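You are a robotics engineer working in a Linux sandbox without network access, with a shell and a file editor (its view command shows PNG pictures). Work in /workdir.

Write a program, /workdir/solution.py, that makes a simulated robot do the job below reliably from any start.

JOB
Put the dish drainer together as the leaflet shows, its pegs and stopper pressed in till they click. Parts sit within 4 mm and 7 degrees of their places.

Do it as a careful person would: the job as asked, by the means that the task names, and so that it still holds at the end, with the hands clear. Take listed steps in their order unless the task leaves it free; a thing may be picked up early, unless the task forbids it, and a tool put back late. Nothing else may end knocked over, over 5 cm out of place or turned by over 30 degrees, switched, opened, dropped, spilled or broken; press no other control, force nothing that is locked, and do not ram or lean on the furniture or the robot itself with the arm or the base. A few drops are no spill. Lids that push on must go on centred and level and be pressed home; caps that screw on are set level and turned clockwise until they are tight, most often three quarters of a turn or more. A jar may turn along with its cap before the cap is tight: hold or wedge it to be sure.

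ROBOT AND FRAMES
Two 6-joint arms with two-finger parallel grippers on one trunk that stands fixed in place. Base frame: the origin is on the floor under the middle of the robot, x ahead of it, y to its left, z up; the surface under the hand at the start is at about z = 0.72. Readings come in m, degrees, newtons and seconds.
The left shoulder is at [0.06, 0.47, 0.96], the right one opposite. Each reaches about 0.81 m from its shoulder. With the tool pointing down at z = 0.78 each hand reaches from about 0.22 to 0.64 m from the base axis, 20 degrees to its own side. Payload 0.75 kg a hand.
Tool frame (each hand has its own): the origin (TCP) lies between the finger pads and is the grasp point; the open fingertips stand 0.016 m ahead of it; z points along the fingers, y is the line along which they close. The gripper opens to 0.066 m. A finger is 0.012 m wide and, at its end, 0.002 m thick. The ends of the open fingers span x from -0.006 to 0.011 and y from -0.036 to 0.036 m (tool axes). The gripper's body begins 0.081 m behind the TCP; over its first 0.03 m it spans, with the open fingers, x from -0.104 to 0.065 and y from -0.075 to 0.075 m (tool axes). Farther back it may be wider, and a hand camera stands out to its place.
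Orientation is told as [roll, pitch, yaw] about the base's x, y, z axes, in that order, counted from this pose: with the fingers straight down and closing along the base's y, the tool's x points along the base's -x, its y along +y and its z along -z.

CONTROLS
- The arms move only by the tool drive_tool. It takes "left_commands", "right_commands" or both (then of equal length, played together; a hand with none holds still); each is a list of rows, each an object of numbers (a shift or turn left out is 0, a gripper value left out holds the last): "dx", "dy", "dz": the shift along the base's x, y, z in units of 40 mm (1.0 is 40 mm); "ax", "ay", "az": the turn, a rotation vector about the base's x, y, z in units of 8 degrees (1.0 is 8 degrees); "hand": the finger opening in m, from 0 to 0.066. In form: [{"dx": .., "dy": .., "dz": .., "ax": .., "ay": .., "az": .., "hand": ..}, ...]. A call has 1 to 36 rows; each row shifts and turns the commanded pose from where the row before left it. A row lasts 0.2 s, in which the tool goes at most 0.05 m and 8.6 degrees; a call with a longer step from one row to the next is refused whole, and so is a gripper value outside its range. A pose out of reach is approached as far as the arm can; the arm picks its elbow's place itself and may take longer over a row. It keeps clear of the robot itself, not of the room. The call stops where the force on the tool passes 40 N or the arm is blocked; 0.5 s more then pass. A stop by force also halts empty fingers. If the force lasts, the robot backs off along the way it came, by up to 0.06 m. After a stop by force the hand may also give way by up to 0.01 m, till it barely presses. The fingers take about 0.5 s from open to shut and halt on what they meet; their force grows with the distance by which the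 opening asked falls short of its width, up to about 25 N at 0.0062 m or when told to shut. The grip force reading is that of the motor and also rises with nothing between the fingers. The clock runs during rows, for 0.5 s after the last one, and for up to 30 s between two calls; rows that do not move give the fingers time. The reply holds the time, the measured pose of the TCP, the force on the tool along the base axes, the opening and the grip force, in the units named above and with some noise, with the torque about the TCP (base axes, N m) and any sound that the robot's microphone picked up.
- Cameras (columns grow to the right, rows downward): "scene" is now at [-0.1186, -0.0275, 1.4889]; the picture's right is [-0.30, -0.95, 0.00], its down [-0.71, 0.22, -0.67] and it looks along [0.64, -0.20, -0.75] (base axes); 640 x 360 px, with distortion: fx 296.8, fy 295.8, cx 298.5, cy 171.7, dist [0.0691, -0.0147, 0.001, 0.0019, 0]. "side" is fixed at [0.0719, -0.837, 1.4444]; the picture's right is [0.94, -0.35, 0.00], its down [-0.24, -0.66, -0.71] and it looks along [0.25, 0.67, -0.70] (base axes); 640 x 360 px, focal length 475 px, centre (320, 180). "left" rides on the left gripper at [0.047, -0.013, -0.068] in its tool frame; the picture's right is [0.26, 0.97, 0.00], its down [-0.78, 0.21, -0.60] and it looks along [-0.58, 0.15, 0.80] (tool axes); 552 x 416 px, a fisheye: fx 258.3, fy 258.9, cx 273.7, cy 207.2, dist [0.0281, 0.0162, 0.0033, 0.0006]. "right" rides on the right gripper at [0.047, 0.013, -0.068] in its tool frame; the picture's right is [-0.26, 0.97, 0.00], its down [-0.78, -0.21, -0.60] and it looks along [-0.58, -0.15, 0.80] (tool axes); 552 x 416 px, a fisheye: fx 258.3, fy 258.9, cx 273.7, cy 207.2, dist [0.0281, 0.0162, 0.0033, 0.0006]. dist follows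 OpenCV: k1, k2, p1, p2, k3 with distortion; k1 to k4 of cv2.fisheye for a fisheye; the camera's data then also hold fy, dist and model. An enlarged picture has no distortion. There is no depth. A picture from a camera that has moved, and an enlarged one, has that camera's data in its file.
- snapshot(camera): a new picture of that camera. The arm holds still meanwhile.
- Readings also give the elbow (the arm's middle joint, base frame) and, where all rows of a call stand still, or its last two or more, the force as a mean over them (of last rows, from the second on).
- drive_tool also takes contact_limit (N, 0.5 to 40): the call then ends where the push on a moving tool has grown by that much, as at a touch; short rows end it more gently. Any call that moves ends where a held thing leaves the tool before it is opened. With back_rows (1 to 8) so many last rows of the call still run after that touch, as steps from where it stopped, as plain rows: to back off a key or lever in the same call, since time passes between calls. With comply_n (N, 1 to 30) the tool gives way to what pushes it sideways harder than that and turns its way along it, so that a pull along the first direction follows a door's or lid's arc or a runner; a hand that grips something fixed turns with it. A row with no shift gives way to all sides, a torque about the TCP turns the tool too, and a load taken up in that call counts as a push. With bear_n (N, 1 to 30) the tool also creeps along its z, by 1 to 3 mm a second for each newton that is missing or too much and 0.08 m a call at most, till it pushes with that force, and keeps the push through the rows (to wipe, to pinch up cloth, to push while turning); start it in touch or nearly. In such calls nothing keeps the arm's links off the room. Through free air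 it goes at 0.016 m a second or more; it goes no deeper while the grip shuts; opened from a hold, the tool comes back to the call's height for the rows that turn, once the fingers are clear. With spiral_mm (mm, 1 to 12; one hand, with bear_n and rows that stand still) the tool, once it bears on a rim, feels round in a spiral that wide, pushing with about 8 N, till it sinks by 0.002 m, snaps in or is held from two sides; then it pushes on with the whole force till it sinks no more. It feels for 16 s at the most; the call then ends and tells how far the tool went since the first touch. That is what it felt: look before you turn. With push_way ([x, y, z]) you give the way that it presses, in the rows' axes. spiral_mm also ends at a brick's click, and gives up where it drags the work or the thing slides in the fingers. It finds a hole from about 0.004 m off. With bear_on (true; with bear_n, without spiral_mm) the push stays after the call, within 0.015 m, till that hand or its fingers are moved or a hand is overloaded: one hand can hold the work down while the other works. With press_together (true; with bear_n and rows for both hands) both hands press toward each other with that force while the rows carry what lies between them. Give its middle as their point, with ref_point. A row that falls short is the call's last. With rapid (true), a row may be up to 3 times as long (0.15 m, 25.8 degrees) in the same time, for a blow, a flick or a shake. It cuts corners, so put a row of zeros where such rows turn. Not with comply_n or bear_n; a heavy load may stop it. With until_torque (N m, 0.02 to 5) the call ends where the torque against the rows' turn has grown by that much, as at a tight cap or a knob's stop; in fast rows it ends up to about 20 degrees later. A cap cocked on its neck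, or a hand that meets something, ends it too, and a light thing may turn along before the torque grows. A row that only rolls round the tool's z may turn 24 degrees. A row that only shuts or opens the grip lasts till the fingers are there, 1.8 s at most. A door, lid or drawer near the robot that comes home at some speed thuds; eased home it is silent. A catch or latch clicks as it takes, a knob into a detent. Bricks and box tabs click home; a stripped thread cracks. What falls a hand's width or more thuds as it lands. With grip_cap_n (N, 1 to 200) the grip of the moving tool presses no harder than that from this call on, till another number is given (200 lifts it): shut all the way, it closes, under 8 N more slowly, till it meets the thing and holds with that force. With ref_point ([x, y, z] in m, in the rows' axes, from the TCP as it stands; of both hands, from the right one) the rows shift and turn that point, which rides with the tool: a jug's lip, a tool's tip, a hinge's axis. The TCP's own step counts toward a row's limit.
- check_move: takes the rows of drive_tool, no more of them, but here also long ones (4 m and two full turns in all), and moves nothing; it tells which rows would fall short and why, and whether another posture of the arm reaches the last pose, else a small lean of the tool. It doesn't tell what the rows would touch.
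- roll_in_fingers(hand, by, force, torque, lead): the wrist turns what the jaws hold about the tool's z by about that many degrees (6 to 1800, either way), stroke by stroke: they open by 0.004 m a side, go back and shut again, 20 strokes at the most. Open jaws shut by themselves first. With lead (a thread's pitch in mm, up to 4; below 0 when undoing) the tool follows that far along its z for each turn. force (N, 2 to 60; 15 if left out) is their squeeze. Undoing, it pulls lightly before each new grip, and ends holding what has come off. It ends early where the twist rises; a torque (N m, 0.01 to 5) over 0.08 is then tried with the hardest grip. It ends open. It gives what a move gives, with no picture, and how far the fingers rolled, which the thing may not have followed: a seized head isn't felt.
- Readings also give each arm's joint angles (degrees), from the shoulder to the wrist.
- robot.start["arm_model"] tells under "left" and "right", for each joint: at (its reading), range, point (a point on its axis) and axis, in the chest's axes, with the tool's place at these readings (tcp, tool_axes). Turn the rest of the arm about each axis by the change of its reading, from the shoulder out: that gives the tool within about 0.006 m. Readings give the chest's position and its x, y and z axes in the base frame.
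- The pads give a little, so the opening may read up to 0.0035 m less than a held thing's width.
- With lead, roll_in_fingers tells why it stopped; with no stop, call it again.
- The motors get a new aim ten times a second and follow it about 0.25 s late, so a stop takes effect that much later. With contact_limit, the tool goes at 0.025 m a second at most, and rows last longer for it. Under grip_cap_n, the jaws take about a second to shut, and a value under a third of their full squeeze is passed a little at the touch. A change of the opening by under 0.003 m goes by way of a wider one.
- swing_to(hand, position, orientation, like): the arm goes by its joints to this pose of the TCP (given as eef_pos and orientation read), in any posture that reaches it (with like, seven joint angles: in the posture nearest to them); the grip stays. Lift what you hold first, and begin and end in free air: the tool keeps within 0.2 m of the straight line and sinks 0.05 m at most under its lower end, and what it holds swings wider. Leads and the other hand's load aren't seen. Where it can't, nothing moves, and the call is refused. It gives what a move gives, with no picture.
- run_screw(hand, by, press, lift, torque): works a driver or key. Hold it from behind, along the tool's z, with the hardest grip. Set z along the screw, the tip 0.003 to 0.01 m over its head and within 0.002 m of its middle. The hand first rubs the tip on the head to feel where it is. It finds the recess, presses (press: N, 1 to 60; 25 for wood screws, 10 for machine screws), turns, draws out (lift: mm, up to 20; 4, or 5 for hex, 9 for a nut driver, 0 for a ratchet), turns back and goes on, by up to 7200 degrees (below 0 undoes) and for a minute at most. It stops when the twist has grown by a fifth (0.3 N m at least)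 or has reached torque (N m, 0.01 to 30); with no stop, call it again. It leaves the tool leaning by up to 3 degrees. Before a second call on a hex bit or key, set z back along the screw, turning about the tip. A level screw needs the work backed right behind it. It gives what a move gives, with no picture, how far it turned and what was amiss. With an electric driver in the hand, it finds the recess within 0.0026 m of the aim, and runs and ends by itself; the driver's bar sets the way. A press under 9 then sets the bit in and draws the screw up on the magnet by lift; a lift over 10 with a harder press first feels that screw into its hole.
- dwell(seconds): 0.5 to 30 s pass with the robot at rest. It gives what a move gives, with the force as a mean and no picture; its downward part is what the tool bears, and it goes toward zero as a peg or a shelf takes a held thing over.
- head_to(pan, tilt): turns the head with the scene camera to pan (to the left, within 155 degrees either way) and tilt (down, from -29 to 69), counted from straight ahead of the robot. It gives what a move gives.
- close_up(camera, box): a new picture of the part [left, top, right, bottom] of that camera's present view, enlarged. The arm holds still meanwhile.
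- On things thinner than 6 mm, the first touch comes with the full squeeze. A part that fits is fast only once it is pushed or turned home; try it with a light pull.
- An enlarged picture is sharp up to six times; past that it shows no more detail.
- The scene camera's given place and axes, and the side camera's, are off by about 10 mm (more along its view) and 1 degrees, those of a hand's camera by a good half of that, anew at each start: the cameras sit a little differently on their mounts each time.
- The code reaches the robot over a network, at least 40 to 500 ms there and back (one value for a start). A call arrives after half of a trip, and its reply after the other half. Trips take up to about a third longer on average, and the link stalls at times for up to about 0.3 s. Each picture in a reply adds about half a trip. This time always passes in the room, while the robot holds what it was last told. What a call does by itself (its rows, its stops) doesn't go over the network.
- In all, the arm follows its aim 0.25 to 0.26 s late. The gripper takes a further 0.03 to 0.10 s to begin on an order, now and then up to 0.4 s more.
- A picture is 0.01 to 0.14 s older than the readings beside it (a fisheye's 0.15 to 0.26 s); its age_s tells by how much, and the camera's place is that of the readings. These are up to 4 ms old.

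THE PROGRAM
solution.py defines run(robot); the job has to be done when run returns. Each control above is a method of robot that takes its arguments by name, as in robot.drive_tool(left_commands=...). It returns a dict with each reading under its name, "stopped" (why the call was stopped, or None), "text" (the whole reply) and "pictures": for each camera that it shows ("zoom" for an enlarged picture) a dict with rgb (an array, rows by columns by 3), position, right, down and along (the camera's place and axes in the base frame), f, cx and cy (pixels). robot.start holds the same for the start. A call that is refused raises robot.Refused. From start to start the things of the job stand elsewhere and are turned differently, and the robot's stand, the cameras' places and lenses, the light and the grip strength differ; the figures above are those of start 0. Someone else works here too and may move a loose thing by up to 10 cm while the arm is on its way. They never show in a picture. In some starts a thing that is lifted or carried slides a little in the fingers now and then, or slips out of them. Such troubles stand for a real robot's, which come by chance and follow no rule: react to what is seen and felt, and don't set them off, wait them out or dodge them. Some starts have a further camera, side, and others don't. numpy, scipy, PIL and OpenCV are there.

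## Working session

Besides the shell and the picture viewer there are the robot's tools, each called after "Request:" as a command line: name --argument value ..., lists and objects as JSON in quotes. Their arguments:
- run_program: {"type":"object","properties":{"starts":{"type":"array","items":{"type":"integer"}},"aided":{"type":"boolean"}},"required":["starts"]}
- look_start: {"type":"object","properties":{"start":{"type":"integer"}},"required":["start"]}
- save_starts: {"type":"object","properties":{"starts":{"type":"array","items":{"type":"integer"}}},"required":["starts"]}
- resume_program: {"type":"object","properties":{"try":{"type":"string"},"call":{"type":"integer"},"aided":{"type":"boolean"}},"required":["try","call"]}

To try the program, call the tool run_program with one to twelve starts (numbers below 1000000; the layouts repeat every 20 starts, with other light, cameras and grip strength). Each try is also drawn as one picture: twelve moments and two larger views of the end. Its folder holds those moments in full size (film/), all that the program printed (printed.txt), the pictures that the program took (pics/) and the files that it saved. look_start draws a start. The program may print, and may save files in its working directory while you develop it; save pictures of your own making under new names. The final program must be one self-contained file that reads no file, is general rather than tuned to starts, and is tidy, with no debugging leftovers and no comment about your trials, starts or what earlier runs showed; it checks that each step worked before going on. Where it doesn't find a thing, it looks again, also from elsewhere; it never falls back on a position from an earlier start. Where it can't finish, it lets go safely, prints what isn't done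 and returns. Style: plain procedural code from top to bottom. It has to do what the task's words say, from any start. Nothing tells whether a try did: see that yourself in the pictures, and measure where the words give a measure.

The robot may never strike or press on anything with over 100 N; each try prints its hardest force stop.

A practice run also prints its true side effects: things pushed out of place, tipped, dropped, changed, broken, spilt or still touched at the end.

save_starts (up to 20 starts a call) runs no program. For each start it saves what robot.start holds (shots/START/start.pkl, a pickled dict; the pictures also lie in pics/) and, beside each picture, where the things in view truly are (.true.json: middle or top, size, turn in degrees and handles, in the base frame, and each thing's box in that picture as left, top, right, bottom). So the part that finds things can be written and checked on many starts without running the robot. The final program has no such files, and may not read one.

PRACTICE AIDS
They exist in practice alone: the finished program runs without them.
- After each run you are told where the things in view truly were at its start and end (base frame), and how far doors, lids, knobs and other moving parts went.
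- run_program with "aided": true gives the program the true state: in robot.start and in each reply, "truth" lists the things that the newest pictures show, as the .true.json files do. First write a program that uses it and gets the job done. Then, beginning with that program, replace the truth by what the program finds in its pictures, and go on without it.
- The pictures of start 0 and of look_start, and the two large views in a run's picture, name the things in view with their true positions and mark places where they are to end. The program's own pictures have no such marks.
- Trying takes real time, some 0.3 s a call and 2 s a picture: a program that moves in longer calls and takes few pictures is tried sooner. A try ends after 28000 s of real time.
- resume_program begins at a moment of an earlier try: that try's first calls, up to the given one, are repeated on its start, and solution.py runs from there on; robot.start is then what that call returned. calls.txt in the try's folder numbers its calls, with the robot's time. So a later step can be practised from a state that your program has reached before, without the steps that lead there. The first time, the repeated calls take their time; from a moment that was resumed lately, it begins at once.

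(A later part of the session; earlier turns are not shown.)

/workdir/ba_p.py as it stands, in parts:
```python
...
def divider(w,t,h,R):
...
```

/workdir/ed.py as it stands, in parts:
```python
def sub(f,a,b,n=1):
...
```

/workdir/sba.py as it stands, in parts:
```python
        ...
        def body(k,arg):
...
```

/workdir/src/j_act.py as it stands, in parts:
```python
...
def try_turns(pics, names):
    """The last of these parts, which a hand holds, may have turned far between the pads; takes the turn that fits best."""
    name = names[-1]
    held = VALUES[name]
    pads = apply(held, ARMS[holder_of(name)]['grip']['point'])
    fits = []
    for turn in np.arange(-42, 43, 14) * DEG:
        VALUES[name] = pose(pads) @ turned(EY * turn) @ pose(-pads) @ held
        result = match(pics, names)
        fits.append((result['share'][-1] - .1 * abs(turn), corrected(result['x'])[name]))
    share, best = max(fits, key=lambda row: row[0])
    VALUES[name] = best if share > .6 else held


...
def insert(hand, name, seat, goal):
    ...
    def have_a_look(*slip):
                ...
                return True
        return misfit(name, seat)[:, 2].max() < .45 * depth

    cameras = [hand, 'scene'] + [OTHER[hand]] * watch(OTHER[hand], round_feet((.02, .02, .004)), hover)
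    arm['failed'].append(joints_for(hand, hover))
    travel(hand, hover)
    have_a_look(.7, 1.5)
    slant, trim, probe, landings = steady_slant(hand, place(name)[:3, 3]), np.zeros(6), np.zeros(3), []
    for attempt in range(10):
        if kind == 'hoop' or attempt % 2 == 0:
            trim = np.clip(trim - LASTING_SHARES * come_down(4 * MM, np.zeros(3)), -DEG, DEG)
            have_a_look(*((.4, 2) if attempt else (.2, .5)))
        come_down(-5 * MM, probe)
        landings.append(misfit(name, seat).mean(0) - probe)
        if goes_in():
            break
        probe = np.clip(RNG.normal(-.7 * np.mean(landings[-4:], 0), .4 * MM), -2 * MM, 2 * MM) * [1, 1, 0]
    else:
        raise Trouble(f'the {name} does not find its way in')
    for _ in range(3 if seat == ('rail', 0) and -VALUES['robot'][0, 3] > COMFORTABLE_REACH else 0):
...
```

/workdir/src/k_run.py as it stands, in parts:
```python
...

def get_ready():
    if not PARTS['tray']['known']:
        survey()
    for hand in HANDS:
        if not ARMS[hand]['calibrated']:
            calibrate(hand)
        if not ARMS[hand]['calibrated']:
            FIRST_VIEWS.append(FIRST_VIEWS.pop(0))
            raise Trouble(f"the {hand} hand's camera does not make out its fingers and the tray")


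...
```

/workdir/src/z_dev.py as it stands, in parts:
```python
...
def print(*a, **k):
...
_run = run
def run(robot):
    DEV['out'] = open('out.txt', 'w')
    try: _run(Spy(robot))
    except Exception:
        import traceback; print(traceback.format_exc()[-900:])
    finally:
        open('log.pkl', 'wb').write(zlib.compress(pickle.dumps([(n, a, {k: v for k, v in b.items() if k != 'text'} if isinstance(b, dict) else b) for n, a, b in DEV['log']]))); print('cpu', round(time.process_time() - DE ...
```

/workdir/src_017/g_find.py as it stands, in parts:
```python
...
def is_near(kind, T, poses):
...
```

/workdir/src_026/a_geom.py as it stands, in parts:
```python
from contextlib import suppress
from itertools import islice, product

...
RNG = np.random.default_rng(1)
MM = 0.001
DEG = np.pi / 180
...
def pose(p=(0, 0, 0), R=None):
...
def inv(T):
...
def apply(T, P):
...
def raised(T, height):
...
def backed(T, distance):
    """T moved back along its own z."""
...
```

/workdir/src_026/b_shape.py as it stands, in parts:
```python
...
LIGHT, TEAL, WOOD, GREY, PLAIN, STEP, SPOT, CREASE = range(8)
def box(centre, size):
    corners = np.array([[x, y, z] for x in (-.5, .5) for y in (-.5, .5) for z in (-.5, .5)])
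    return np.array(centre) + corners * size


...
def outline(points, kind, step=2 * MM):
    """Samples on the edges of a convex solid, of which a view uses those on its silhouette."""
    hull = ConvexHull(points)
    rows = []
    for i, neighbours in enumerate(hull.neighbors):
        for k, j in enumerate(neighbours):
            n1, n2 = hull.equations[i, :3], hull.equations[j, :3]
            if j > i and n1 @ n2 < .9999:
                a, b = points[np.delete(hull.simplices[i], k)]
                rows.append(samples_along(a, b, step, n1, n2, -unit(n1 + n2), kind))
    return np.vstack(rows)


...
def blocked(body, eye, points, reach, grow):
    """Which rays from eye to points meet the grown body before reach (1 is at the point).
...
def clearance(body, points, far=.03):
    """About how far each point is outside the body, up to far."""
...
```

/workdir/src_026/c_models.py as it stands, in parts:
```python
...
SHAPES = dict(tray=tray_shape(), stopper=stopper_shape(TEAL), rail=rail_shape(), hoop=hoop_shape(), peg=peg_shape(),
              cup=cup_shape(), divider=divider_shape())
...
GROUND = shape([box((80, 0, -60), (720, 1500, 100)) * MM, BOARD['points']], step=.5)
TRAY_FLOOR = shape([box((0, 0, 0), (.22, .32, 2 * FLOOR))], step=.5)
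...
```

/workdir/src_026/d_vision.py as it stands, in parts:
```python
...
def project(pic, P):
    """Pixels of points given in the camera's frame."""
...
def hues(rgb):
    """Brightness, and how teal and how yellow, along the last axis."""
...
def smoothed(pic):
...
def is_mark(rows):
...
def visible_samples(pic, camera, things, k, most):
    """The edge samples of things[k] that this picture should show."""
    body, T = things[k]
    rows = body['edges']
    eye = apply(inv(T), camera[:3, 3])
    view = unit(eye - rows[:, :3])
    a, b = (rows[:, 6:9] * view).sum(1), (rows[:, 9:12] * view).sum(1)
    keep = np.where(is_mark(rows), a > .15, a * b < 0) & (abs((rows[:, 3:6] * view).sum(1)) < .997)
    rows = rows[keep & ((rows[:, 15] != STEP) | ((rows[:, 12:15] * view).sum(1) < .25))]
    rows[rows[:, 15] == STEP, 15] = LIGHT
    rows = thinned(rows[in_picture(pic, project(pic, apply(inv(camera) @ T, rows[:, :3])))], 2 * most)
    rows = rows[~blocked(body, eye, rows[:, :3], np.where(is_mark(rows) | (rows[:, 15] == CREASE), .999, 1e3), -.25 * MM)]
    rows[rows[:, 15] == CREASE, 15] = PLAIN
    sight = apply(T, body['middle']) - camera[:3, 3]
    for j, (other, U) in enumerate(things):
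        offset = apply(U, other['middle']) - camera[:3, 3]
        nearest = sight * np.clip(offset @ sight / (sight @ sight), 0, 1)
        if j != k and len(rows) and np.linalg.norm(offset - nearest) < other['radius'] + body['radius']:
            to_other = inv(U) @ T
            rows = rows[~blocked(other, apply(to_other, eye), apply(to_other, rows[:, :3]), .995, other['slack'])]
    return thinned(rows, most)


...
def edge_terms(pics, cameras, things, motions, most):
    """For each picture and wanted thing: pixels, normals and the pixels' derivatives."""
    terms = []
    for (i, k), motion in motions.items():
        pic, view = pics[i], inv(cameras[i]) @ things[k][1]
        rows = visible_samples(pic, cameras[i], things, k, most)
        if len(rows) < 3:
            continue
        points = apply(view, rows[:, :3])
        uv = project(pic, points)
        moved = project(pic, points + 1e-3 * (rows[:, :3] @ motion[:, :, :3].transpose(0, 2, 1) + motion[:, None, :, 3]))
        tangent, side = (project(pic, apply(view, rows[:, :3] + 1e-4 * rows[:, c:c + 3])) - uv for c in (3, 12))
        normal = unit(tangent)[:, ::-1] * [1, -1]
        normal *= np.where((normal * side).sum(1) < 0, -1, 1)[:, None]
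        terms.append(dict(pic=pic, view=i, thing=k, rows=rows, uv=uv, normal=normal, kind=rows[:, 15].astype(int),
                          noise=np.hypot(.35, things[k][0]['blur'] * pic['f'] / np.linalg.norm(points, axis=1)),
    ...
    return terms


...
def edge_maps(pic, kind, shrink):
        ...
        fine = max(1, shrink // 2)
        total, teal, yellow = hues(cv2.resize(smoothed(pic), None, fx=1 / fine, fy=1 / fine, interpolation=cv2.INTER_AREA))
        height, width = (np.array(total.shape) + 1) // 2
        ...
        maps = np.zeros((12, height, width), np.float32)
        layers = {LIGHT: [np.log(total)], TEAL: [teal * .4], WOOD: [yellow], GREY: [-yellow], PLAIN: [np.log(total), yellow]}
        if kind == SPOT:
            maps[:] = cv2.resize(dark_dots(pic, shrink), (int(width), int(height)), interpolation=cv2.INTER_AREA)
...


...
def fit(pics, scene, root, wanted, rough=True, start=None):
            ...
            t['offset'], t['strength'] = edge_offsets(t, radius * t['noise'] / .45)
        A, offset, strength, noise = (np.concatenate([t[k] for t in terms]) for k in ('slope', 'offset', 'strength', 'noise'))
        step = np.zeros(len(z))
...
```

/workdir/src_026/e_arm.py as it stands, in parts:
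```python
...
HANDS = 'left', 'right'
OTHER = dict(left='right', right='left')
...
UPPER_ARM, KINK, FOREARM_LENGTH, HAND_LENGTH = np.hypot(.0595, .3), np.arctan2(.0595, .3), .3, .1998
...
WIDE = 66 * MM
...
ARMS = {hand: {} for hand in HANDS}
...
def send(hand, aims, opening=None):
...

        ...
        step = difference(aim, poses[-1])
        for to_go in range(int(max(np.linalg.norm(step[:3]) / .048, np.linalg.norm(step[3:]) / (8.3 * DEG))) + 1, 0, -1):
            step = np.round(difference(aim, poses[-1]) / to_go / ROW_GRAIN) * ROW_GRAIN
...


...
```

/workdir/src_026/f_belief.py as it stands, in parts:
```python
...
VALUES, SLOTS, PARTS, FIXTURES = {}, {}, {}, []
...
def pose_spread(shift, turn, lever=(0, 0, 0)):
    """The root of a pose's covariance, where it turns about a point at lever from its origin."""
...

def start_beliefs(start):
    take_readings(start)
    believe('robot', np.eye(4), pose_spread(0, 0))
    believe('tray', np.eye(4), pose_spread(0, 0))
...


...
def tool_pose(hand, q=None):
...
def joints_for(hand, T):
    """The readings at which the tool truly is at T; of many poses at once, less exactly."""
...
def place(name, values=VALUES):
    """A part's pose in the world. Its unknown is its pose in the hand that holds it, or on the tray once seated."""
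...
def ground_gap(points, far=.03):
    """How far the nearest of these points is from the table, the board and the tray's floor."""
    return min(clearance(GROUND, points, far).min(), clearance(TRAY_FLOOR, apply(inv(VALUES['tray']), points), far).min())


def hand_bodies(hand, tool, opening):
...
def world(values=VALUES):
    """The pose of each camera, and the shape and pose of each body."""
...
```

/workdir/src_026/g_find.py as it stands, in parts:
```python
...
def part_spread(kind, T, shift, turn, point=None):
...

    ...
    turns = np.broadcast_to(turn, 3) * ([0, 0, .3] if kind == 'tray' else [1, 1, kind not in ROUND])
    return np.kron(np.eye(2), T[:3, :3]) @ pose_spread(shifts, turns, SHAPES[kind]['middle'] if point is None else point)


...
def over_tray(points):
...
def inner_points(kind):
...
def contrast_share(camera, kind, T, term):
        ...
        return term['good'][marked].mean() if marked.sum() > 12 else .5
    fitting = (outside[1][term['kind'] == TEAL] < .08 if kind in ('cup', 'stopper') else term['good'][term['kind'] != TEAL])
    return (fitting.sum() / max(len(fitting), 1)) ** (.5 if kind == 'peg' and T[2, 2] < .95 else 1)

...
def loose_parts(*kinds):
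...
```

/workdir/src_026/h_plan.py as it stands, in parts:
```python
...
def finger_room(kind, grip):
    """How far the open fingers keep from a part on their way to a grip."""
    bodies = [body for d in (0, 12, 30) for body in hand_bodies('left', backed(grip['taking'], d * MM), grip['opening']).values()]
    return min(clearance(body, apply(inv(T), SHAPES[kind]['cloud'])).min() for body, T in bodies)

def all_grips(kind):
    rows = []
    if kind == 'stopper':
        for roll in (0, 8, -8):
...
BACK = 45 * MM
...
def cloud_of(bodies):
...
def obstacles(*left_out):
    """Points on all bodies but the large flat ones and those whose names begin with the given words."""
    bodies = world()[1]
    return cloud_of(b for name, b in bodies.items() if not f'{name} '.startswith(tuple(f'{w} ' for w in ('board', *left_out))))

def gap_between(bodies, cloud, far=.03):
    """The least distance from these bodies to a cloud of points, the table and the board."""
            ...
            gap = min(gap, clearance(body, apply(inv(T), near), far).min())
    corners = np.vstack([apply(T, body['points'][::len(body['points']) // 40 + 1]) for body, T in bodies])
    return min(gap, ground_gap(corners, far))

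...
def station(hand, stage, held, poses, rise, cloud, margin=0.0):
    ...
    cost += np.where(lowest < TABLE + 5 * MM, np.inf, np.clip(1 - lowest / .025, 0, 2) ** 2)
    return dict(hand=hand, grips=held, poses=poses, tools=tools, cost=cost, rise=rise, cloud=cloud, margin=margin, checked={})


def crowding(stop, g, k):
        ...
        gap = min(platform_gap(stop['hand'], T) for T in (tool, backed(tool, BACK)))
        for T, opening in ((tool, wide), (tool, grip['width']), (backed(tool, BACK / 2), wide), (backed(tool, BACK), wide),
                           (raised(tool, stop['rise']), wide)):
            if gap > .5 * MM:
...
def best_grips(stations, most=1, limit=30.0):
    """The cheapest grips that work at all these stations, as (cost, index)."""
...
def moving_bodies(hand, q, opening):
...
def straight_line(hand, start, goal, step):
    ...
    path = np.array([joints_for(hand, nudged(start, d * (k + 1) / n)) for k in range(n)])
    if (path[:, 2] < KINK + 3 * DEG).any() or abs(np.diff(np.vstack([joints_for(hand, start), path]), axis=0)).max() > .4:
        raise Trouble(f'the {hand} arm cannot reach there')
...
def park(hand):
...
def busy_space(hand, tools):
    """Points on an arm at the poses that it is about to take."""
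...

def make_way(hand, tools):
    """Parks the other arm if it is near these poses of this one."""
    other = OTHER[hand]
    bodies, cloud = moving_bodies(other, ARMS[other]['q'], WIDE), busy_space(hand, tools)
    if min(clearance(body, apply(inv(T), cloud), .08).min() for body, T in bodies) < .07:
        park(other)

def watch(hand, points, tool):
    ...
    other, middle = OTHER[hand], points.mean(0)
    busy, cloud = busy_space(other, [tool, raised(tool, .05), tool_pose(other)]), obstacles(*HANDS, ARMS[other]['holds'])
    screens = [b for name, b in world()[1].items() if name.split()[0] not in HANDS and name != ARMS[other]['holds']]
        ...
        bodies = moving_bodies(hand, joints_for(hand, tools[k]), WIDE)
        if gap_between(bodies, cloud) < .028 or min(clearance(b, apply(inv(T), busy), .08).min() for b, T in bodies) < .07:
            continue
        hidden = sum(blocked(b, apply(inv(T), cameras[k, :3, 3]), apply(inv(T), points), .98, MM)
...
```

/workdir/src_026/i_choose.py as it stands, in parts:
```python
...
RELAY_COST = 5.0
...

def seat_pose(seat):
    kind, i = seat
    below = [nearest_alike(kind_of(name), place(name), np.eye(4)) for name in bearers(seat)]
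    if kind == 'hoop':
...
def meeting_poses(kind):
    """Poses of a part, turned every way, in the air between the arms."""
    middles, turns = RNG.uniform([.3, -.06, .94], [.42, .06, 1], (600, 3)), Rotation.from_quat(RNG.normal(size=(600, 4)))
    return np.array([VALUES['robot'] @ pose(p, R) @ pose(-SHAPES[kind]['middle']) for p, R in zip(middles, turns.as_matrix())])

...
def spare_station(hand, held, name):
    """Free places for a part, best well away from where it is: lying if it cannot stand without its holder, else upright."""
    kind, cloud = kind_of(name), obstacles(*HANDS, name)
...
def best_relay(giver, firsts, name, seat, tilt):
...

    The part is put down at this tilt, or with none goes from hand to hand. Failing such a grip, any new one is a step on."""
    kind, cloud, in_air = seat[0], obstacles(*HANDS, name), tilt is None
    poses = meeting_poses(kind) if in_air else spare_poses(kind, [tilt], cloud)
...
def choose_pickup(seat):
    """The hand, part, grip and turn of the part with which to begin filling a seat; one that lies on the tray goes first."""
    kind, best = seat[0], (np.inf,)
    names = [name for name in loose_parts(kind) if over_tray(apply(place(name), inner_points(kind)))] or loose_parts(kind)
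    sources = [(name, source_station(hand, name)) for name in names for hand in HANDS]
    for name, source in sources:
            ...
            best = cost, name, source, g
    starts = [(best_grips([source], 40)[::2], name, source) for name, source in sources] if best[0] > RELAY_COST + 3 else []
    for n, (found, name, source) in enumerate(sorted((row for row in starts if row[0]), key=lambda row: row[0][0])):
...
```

```bash
cd /workdir && cat ed.py && cp -r src src_027pre && cat src/[a-k]_*.py > /tmp/before.py && python - <<'E'
import ast, builtins
src=open('/tmp/before.py').read()
t=ast.parse(src)
loads=[n.id for n in ast.walk(t) if isinstance(n,ast.Name) and isinstance(n.ctx,ast.Load)]
top=set()
for n in t.body:
    if isinstance(n,(ast.FunctionDef,ast.ClassDef)): top.add(n.name)
    elif isinstance(n,ast.Assign):
        for x in n.targets:
            for y in ast.walk(x):
                if isinstance(y,ast.Name): top.add(y.id)
    elif isinstance(n,(ast.Import,ast.ImportFrom)):
        for a in n.names: top.add(a.asname or a.name)
print('unused top', [n for n in top if n not in loads])
for f in t.body:
    if isinstance(f,ast.FunctionDef):
        ld={n.id for n in ast.walk(f) if isinstance(n,ast.Name) and isinstance(n.ctx,ast.Load)}
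        st={n.id for n in ast.walk(f) if isinstance(n,ast.Name) and isinstance(n.ctx,ast.Store)}|{a.arg for n in ast.walk(f) if isinstance(n,ast.arguments) for a in n.args+([n.vararg] if n.vararg else [])}|{n.name for n in ast.walk(f) if isinstance(n,ast.FunctionDef) and n is not f}|{n.name for n in ast.walk(f) if isinstance(n,ast.ExceptHandler) and n.name}
        u=[s for s in st if s not in ld and s!='_']
        und=[s for s in ld if s not in st and s not in top and not hasattr(builtins,s)]
        sh=[s for s in st if s in top]
        if u or und or sh: print(f.name,'unused',u,'undefined',und,'shadows',sh)
print([f.name for f in t.body if isinstance(f,ast.FunctionDef) and not ast.get_docstring(f) and f.end_lineno-f.lineno>7])
E
```

```text
def sub(f,a,b,n=1):
    s=open(f).read(); assert s.count(a)>=1,(f,a); open(f,'w').write(s.replace(a,b) if n==0 else s.replace(a,b,n))
def cut(f,start,end,new):
    s=open(f).read(); i=s.index(start); j=s.index(end,i) if end else len(s); open(f,'w').write(s[:i]+new+s[j:])
import glob
A,B,C,D,E,F,G,H,I,J,K,Z=[(glob.glob(f'/workdir/src/{c}_*.py') or [None])[0] for c in 'abcdefghijkz']
unused top ['run']
box unused [] undefined [] shadows ['corners']
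outline unused [] undefined [] shadows ['neighbours']
gap_between unused [] undefined [] shadows ['corners']
insert unused [] undefined [] shadows ['attempt']
['start_beliefs', 'all_grips', 'seat_pose', 'get_ready', 'run']
```

```bash
cd /workdir && python - <<'E'
from ed import *
# shadowed names
sub(B,"""    corners = np.array([[x, y, z] for x in (-.5, .5) for y in (-.5, .5) for z in (-.5, .5)])
    return np.array(centre) + corners * size""","""    cube = np.array([[x, y, z] for x in (-.5, .5) for y in (-.5, .5) for z in (-.5, .5)])
    return np.array(centre) + cube * size""")
sub(B,"""    for i, neighbours in enumerate(hull.neighbors):
        for k, j in enumerate(neighbours):""","""    for i, adjacent in enumerate(hull.neighbors):
        for k, j in enumerate(adjacent):""")
sub(H,"""    corners = np.vstack([apply(T, body['points'][::len(body['points']) // 40 + 1]) for body, T in bodies])
    return min(gap, ground_gap(corners, far))""","""    points = np.vstack([apply(T, body['points'][::len(body['points']) // 40 + 1]) for body, T in bodies])
    return min(gap, ground_gap(points, far))""")
sub(J,"""    for attempt in range(10):
        if kind == 'hoop' or attempt % 2 == 0:""","""    for misses in range(10):
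        if kind == 'hoop' or misses % 2 == 0:""")
sub(J,"have_a_look(*((.4, 2) if attempt else (.2, .5)))","have_a_look(*((.4, 2) if misses else (.2, .5)))")
# long lines
sub(D,"""    rows = rows[~blocked(body, eye, rows[:, :3], np.where(is_mark(rows) | (rows[:, 15] == CREASE), .999, 1e3), -.25 * MM)]""",
"""    reach = np.where(is_mark(rows) | (rows[:, 15] == CREASE), .999, 1e3)
    rows = rows[~blocked(body, eye, rows[:, :3], reach, -.25 * MM)]""")
sub(D,"""        moved = project(pic, points + 1e-3 * (rows[:, :3] @ motion[:, :, :3].transpose(0, 2, 1) + motion[:, None, :, 3]))""",
"""        speeds = rows[:, :3] @ motion[:, :, :3].transpose(0, 2, 1) + motion[:, None, :, 3]
        moved = project(pic, points + 1e-3 * speeds)""")
sub(D,"""        total, teal, yellow = hues(cv2.resize(smoothed(pic), None, fx=1 / fine, fy=1 / fine, interpolation=cv2.INTER_AREA))""",
"""        small = cv2.resize(smoothed(pic), None, fx=1 / fine, fy=1 / fine, interpolation=cv2.INTER_AREA)
        total, teal, yellow = hues(small)""")
sub(D,"""        layers = {LIGHT: [np.log(total)], TEAL: [teal * .4], WOOD: [yellow], GREY: [-yellow], PLAIN: [np.log(total), yellow]}""",
"""        layers = {LIGHT: [np.log(total)], TEAL: [teal * .4], WOOD: [yellow], GREY: [-yellow],
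                  PLAIN: [np.log(total), yellow]}""")
sub(D,"""        A, offset, strength, noise = (np.concatenate([t[k] for t in terms]) for k in ('slope', 'offset', 'strength', 'noise'))""",
"""        A, offset, strength, noise = (np.concatenate([t[key] for t in terms])
                                      for key in ('slope', 'offset', 'strength', 'noise'))""")
sub(E,"""        for to_go in range(int(max(np.linalg.norm(step[:3]) / .048, np.linalg.norm(step[3:]) / (8.3 * DEG))) + 1, 0, -1):""",
"""        pieces = int(max(np.linalg.norm(step[:3]) / .048, np.linalg.norm(step[3:]) / (8.3 * DEG))) + 1
        for to_go in range(pieces, 0, -1):""")
sub(F,"""    return min(clearance(GROUND, points, far).min(), clearance(TRAY_FLOOR, apply(inv(VALUES['tray']), points), far).min())""",
"""    on_tray = apply(inv(VALUES['tray']), points)
    return min(clearance(GROUND, points, far).min(), clearance(TRAY_FLOOR, on_tray, far).min())""")
sub(G,"""    return np.kron(np.eye(2), T[:3, :3]) @ pose_spread(shifts, turns, SHAPES[kind]['middle'] if point is None else point)""",
"""    lever = SHAPES[kind]['middle'] if point is None else point
    return np.kron(np.eye(2), T[:3, :3]) @ pose_spread(shifts, turns, lever)""")
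sub(G,"""    fitting = (outside[1][term['kind'] == TEAL] < .08 if kind in ('cup', 'stopper') else term['good'][term['kind'] != TEAL])""",
"""    teal = term['kind'] == TEAL
    fitting = outside[1][teal] < .08 if kind in ('cup', 'stopper') else term['good'][~teal]""")
sub(H,"""    bodies = [body for d in (0, 12, 30) for body in hand_bodies('left', backed(grip['taking'], d * MM), grip['opening']).values()]""",
"""    tools = [backed(grip['taking'], d * MM) for d in (0, 12, 30)]
    bodies = [body for tool in tools for body in hand_bodies('left', tool, grip['opening']).values()]""")
sub(H,"""    bodies = world()[1]
    return cloud_of(b for name, b in bodies.items() if not f'{name} '.startswith(tuple(f'{w} ' for w in ('board', *left_out))))""",
"""    beginnings = tuple(f'{word} ' for word in ('board', *left_out))
    return cloud_of(body for name, body in world()[1].items() if not f'{name} '.startswith(beginnings))""")
sub(H,"""    return dict(hand=hand, grips=held, poses=poses, tools=tools, cost=cost, rise=rise, cloud=cloud, margin=margin, checked={})""",
"""    return dict(hand=hand, grips=held, poses=poses, tools=tools, cost=cost, rise=rise, cloud=cloud, margin=margin,
                checked={})""")
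sub(H,"""        for T, opening in ((tool, wide), (tool, grip['width']), (backed(tool, BACK / 2), wide), (backed(tool, BACK), wide),
                           (raised(tool, stop['rise']), wide)):""",
"""        for T, opening in ((tool, wide), (tool, grip['width']), (backed(tool, BACK / 2), wide),
                           (backed(tool, BACK), wide), (raised(tool, stop['rise']), wide)):""")
sub(H,"""    if (path[:, 2] < KINK + 3 * DEG).any() or abs(np.diff(np.vstack([joints_for(hand, start), path]), axis=0)).max() > .4:""",
"""    jump = abs(np.diff(np.vstack([joints_for(hand, start), path]), axis=0)).max()
    if (path[:, 2] < KINK + 3 * DEG).any() or jump > .4:""")
sub(H,"""    busy, cloud = busy_space(other, [tool, raised(tool, .05), tool_pose(other)]), obstacles(*HANDS, ARMS[other]['holds'])""",
"""    busy = busy_space(other, [tool, raised(tool, .05), tool_pose(other)])
    cloud = obstacles(*HANDS, ARMS[other]['holds'])""")
sub(H,"""        if gap_between(bodies, cloud) < .028 or min(clearance(b, apply(inv(T), busy), .08).min() for b, T in bodies) < .07:
            continue""","""        if gap_between(bodies, cloud) < .028 or is_near(bodies, busy):
            continue""")
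sub(H,"""def make_way(hand, tools):
    \"\"\"Parks the other arm if it is near these poses of this one.\"\"\"
    other = OTHER[hand]
    bodies, cloud = moving_bodies(other, ARMS[other]['q'], WIDE), busy_space(hand, tools)
    if min(clearance(body, apply(inv(T), cloud), .08).min() for body, T in bodies) < .07:
        park(other)""","""def is_near(bodies, cloud):
    return min(clearance(body, apply(inv(T), cloud), .08).min() for body, T in bodies) < .07


def make_way(hand, tools):
    \"\"\"Parks the other arm if it is near these poses of this one.\"\"\"
    other = OTHER[hand]
    if is_near(moving_bodies(other, ARMS[other]['q'], WIDE), busy_space(hand, tools)):
        park(other)""")
sub(I,"""    middles, turns = RNG.uniform([.3, -.06, .94], [.42, .06, 1], (600, 3)), Rotation.from_quat(RNG.normal(size=(600, 4)))
    return np.array([VALUES['robot'] @ pose(p, R) @ pose(-SHAPES[kind]['middle']) for p, R in zip(middles, turns.as_matrix())])""",
"""    middles = RNG.uniform([.3, -.06, .94], [.42, .06, 1], (600, 3))
    turns = Rotation.from_quat(RNG.normal(size=(600, 4))).as_matrix()
    return np.array([VALUES['robot'] @ pose(p, R) @ pose(-SHAPES[kind]['middle']) for p, R in zip(middles, turns)])""")
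sub(I,"""Free places for a part, best well away from where it is: lying if it cannot stand without its holder, else upright.""",
"""Free places for a part, best well away from where it is: lying if it needs a holder to stand, else upright.""")
sub(I,"""    The part is put down at this tilt, or with none goes from hand to hand. Failing such a grip, any new one is a step on.\"\"\"""",
"""    The part is put down at this tilt, or with none goes from hand to hand.
    Failing such a grip, any new one is a step on.\"\"\"""")
sub(I,"""The hand, part, grip and turn of the part with which to begin filling a seat; one that lies on the tray goes first.""",
"""The hand, part, grip and turn with which to begin filling a seat; a part that lies on the tray goes first.""")
sub(I,"""    names = [name for name in loose_parts(kind) if over_tray(apply(place(name), inner_points(kind)))] or loose_parts(kind)
    sources""","""    on_tray = [name for name in loose_parts(kind) if over_tray(apply(place(name), inner_points(kind)))]
    names = on_tray or loose_parts(kind)
    sources""")
sub(I,"""    starts = [(best_grips([source], 40)[::2], name, source) for name, source in sources] if best[0] > RELAY_COST + 3 else []""",
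"""    starts = [(best_grips([source], 40)[::2], name, source) for name, source in sources if best[0] > RELAY_COST + 3]""")
sub(J,"""The last of these parts, which a hand holds, may have turned far between the pads; takes the turn that fits best.""",
"""The last of these parts, which is held, may have turned far between the pads; takes the turn that fits best.""")
# docstrings
sub(F,"def start_beliefs(start):\n","def start_beliefs(start):\n    \"\"\"Sets up the unknowns from the first readings and pictures.\"\"\"\n")
sub(H,"def all_grips(kind):\n","def all_grips(kind):\n    \"\"\"The ways in which a hand can hold this kind of part, each with a cost.\"\"\"\n")
sub(I,"def seat_pose(seat):\n","def seat_pose(seat):\n    \"\"\"The pose of a part that is home in this seat.\"\"\"\n")
sub(K,"def get_ready():\n","def get_ready():\n    \"\"\"Finds the tray and the parts, and calibrates both hands.\"\"\"\n")
sub(K,"def run(robot):\n","def run(robot):\n    \"\"\"Puts the dish drainer together; failing that, clears the hands and tells what is left.\"\"\"\n")
sub(A,"from contextlib import suppress\n",'''"""Puts the dish drainer together in the leaflet's order: stopper, rails, hoops, pegs, cup, divider.

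The parts are found, and followed while they are handled, by fitting their shapes to the edges in the cameras'
pictures. The same fits correct the arms' readings. Each part is taken with a grip that also suits its seat, is
lowered in under the cameras' eyes, and counts as seated once it has clicked or is seen to sit well.
"""
from contextlib import suppress
''')
E
awk 'length > 120 {print FILENAME": "FNR": "length}' src/[a-k]_*.py; sed -n '/^def try_turns/,/^def see_loose/p' src/j_act.py | head -5; cat dry.py | head -60
```

```text
def try_turns(pics, names):
    """The last of these parts, which is held, may have turned far between the pads; takes the turn that fits best."""
    name = names[-1]
    held = VALUES[name]
    pads = apply(held, ARMS[holder_of(name)]['grip']['point'])
# python dry.py layouts... : whole program against an ideal robot, to catch logic and planning errors
from simstart import *
import simstart,io,contextlib
G=vars(simstart)
class Mock:
    class Refused(Exception): pass
    def __init__(s):
        s.q={h:ARMS[h]['q'].copy() for h in HANDS};s.cmd={h:chain(h,s.q[h]+lead(h,s.q[h],0))[0] for h in HANDS};s.w={h:.066 for h in HANDS};s.t=0;s.start={}
        for h in HANDS: ARMS[h].update(aim=s.cmd[h].copy())
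    def reply(s,heard=None):
        r=dict(stopped=None,heard=heard,clock=s.t)
        for h in HANDS:
            T=chain(h,s.q[h])[0];R=T[:3,:3]@DOWN;q=s.q[h].copy();q[[0,3,5]]*=-SIDE[h]
            r.update({h+'_eef_pos':T[:3,3],h+'_orientation':np.degrees([np.arctan2(R[2,1],R[2,2]),-np.arcsin(R[2,0]),np.arctan2(R[1,0],R[0,0])]),h+'_joint angles':np.degrees(np.insert(q,2,0)),h+'_gripper_width':s.w[h],h+'_contact_force':0})
        return r
    def drive_tool(s,**kw):
        (k,rows),=kw.items();h=k.split('_')[0];heard=None;s.t+=.2*len(rows)+1
        for r in rows:
            d=np.array([r.get(a,0) for a in('dx','dy','dz','ax','ay','az')])*np.r_[[.04]*3,[8*DEG]*3]
            s.cmd[h]=nudged(s.cmd[h],d);a=solve_joints(h,s.cmd[h])
            if abs(a-s.q[h]).max()>.5: say('!!JUMP',h,(a/DEG).round(),(s.q[h]/DEG).round())
            s.q[h]=np.clip(s.q[h],a-lead(h,a,1),a-lead(h,a,-1))
            if 'hand' in r: s.w[h]=r['hand'] if r['hand'] else ARMS[h]['grip']['width']-.001
        ARMS[h]['q']=s.q[h]
        n,seat=ARMS[h]['holds'],DEV.get('seat')
        if n and seat and kind_of(n)==seat[0]:
            m=misfit(n,seat)
            if abs(m[:,:2]).max()<.02 and m[:,2].max()<DEPTHS[seat[0]]-.001 and 'hand' not in rows[0]:
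                s.q[h]=joints_for(h,tool_over(n,seat,max(0,m[:,2].mean())));heard='snap' if seat[0] in ROUND and m[0,2]<0 else None
        cl=obstacles(h,n,'tray') ;g=gap_between(moving_bodies(h,s.q[h],s.w[h])[2:4],cl)
        if g<.002: say('!!NEAR',h,round(g*1000,1))
        return s.reply(heard)
    def swing_to(s,**k): raise s.Refused('swing')
def dry(i):
    if os.path.exists(f'worlds/{i}.pkl'): devload(pickle.load(open(f'worlds/{i}.pkl','rb')))
    else: offline(i);PARTS['tray']=dict(kind='tray',known=True,seat=None)
    if not any(b is LEAFLET for b,_ in FIXTURES): FIXTURES.append((LEAFLET,pose([.155,{2:.03,12:.027,19:-.063}.get(i,-.02),TABLE],rot(EY*28*DEG))))
    STATE.update(framed=True,surveyed=True,searches=0,snapped=False)
    for h in HANDS: ARMS[h].update(failed=[],holds=None,grip=None,unsure=False,calibrated=True,opening=.066)
    for v in REFUTED.values(): v.clear()
    DEV.update(calls=0,pics=0,clock=0,log=[],out=open(f'/tmp/dry{i}.txt','w'));STATE['robot']=Spy(Mock())
    def tp(c,p=None): DEV['pics']+=1
    def sv():
        for h in HANDS: park(h)
        for p in PARTS.values(): p['known']=True
        STATE['surveyed']=True
    G.update(holes_off=lambda *a:0,take_picture=tp,absorb=lambda p,n:dict.fromkeys(n,'seen'),survey=sv)
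    t0=time.time();o=io.StringIO()
    with contextlib.redirect_stdout(o): ok=assemble()
    L=open(f'/tmp/dry{i}.txt').read()
    _p(i,ok,DEV['calls'],'calls',DEV['pics'],'pics',round(DEV['clock']),'s; cpu',round(time.time()-t0),{k:L.count(k) for k in('HANDOVER','PUTDOWN','JUMP','NEAR','DRAW') if k in L},o.getvalue().replace('\n','; ')[:600],flush=True)
_p=G['_print']
for i in sys.argv[1:]: dry(int(i))
```

```bash
cd /workdir && cat src/*.py > solution.py && (timeout 500 python dry.py 14 > o1.txt 2>&1 &) ; timeout 500 python dry.py 5 > o2.txt 2>&1; sleep 20; cat o1.txt o2.txt; cat src/[a-k]_*.py > solution.py && python -c "
import time;t=time.time()
import solution;print('import',round(time.time()-t,1),'s')" && grep -n "open(\|pickle\|DEV\|truth" solution.py; wc solution.py; rm -rf src_027pre; cp -r src src_027
```

```text
14 True 231 calls 251 pics 809 s; cpu 34 {'HANDOVER': 1, 'DRAW': 1} 
5 True 224 calls 255 pics 766 s; cpu 106 {'HANDOVER': 2} 
import 4.8 s
  2469  15594 115654 solution.py
```

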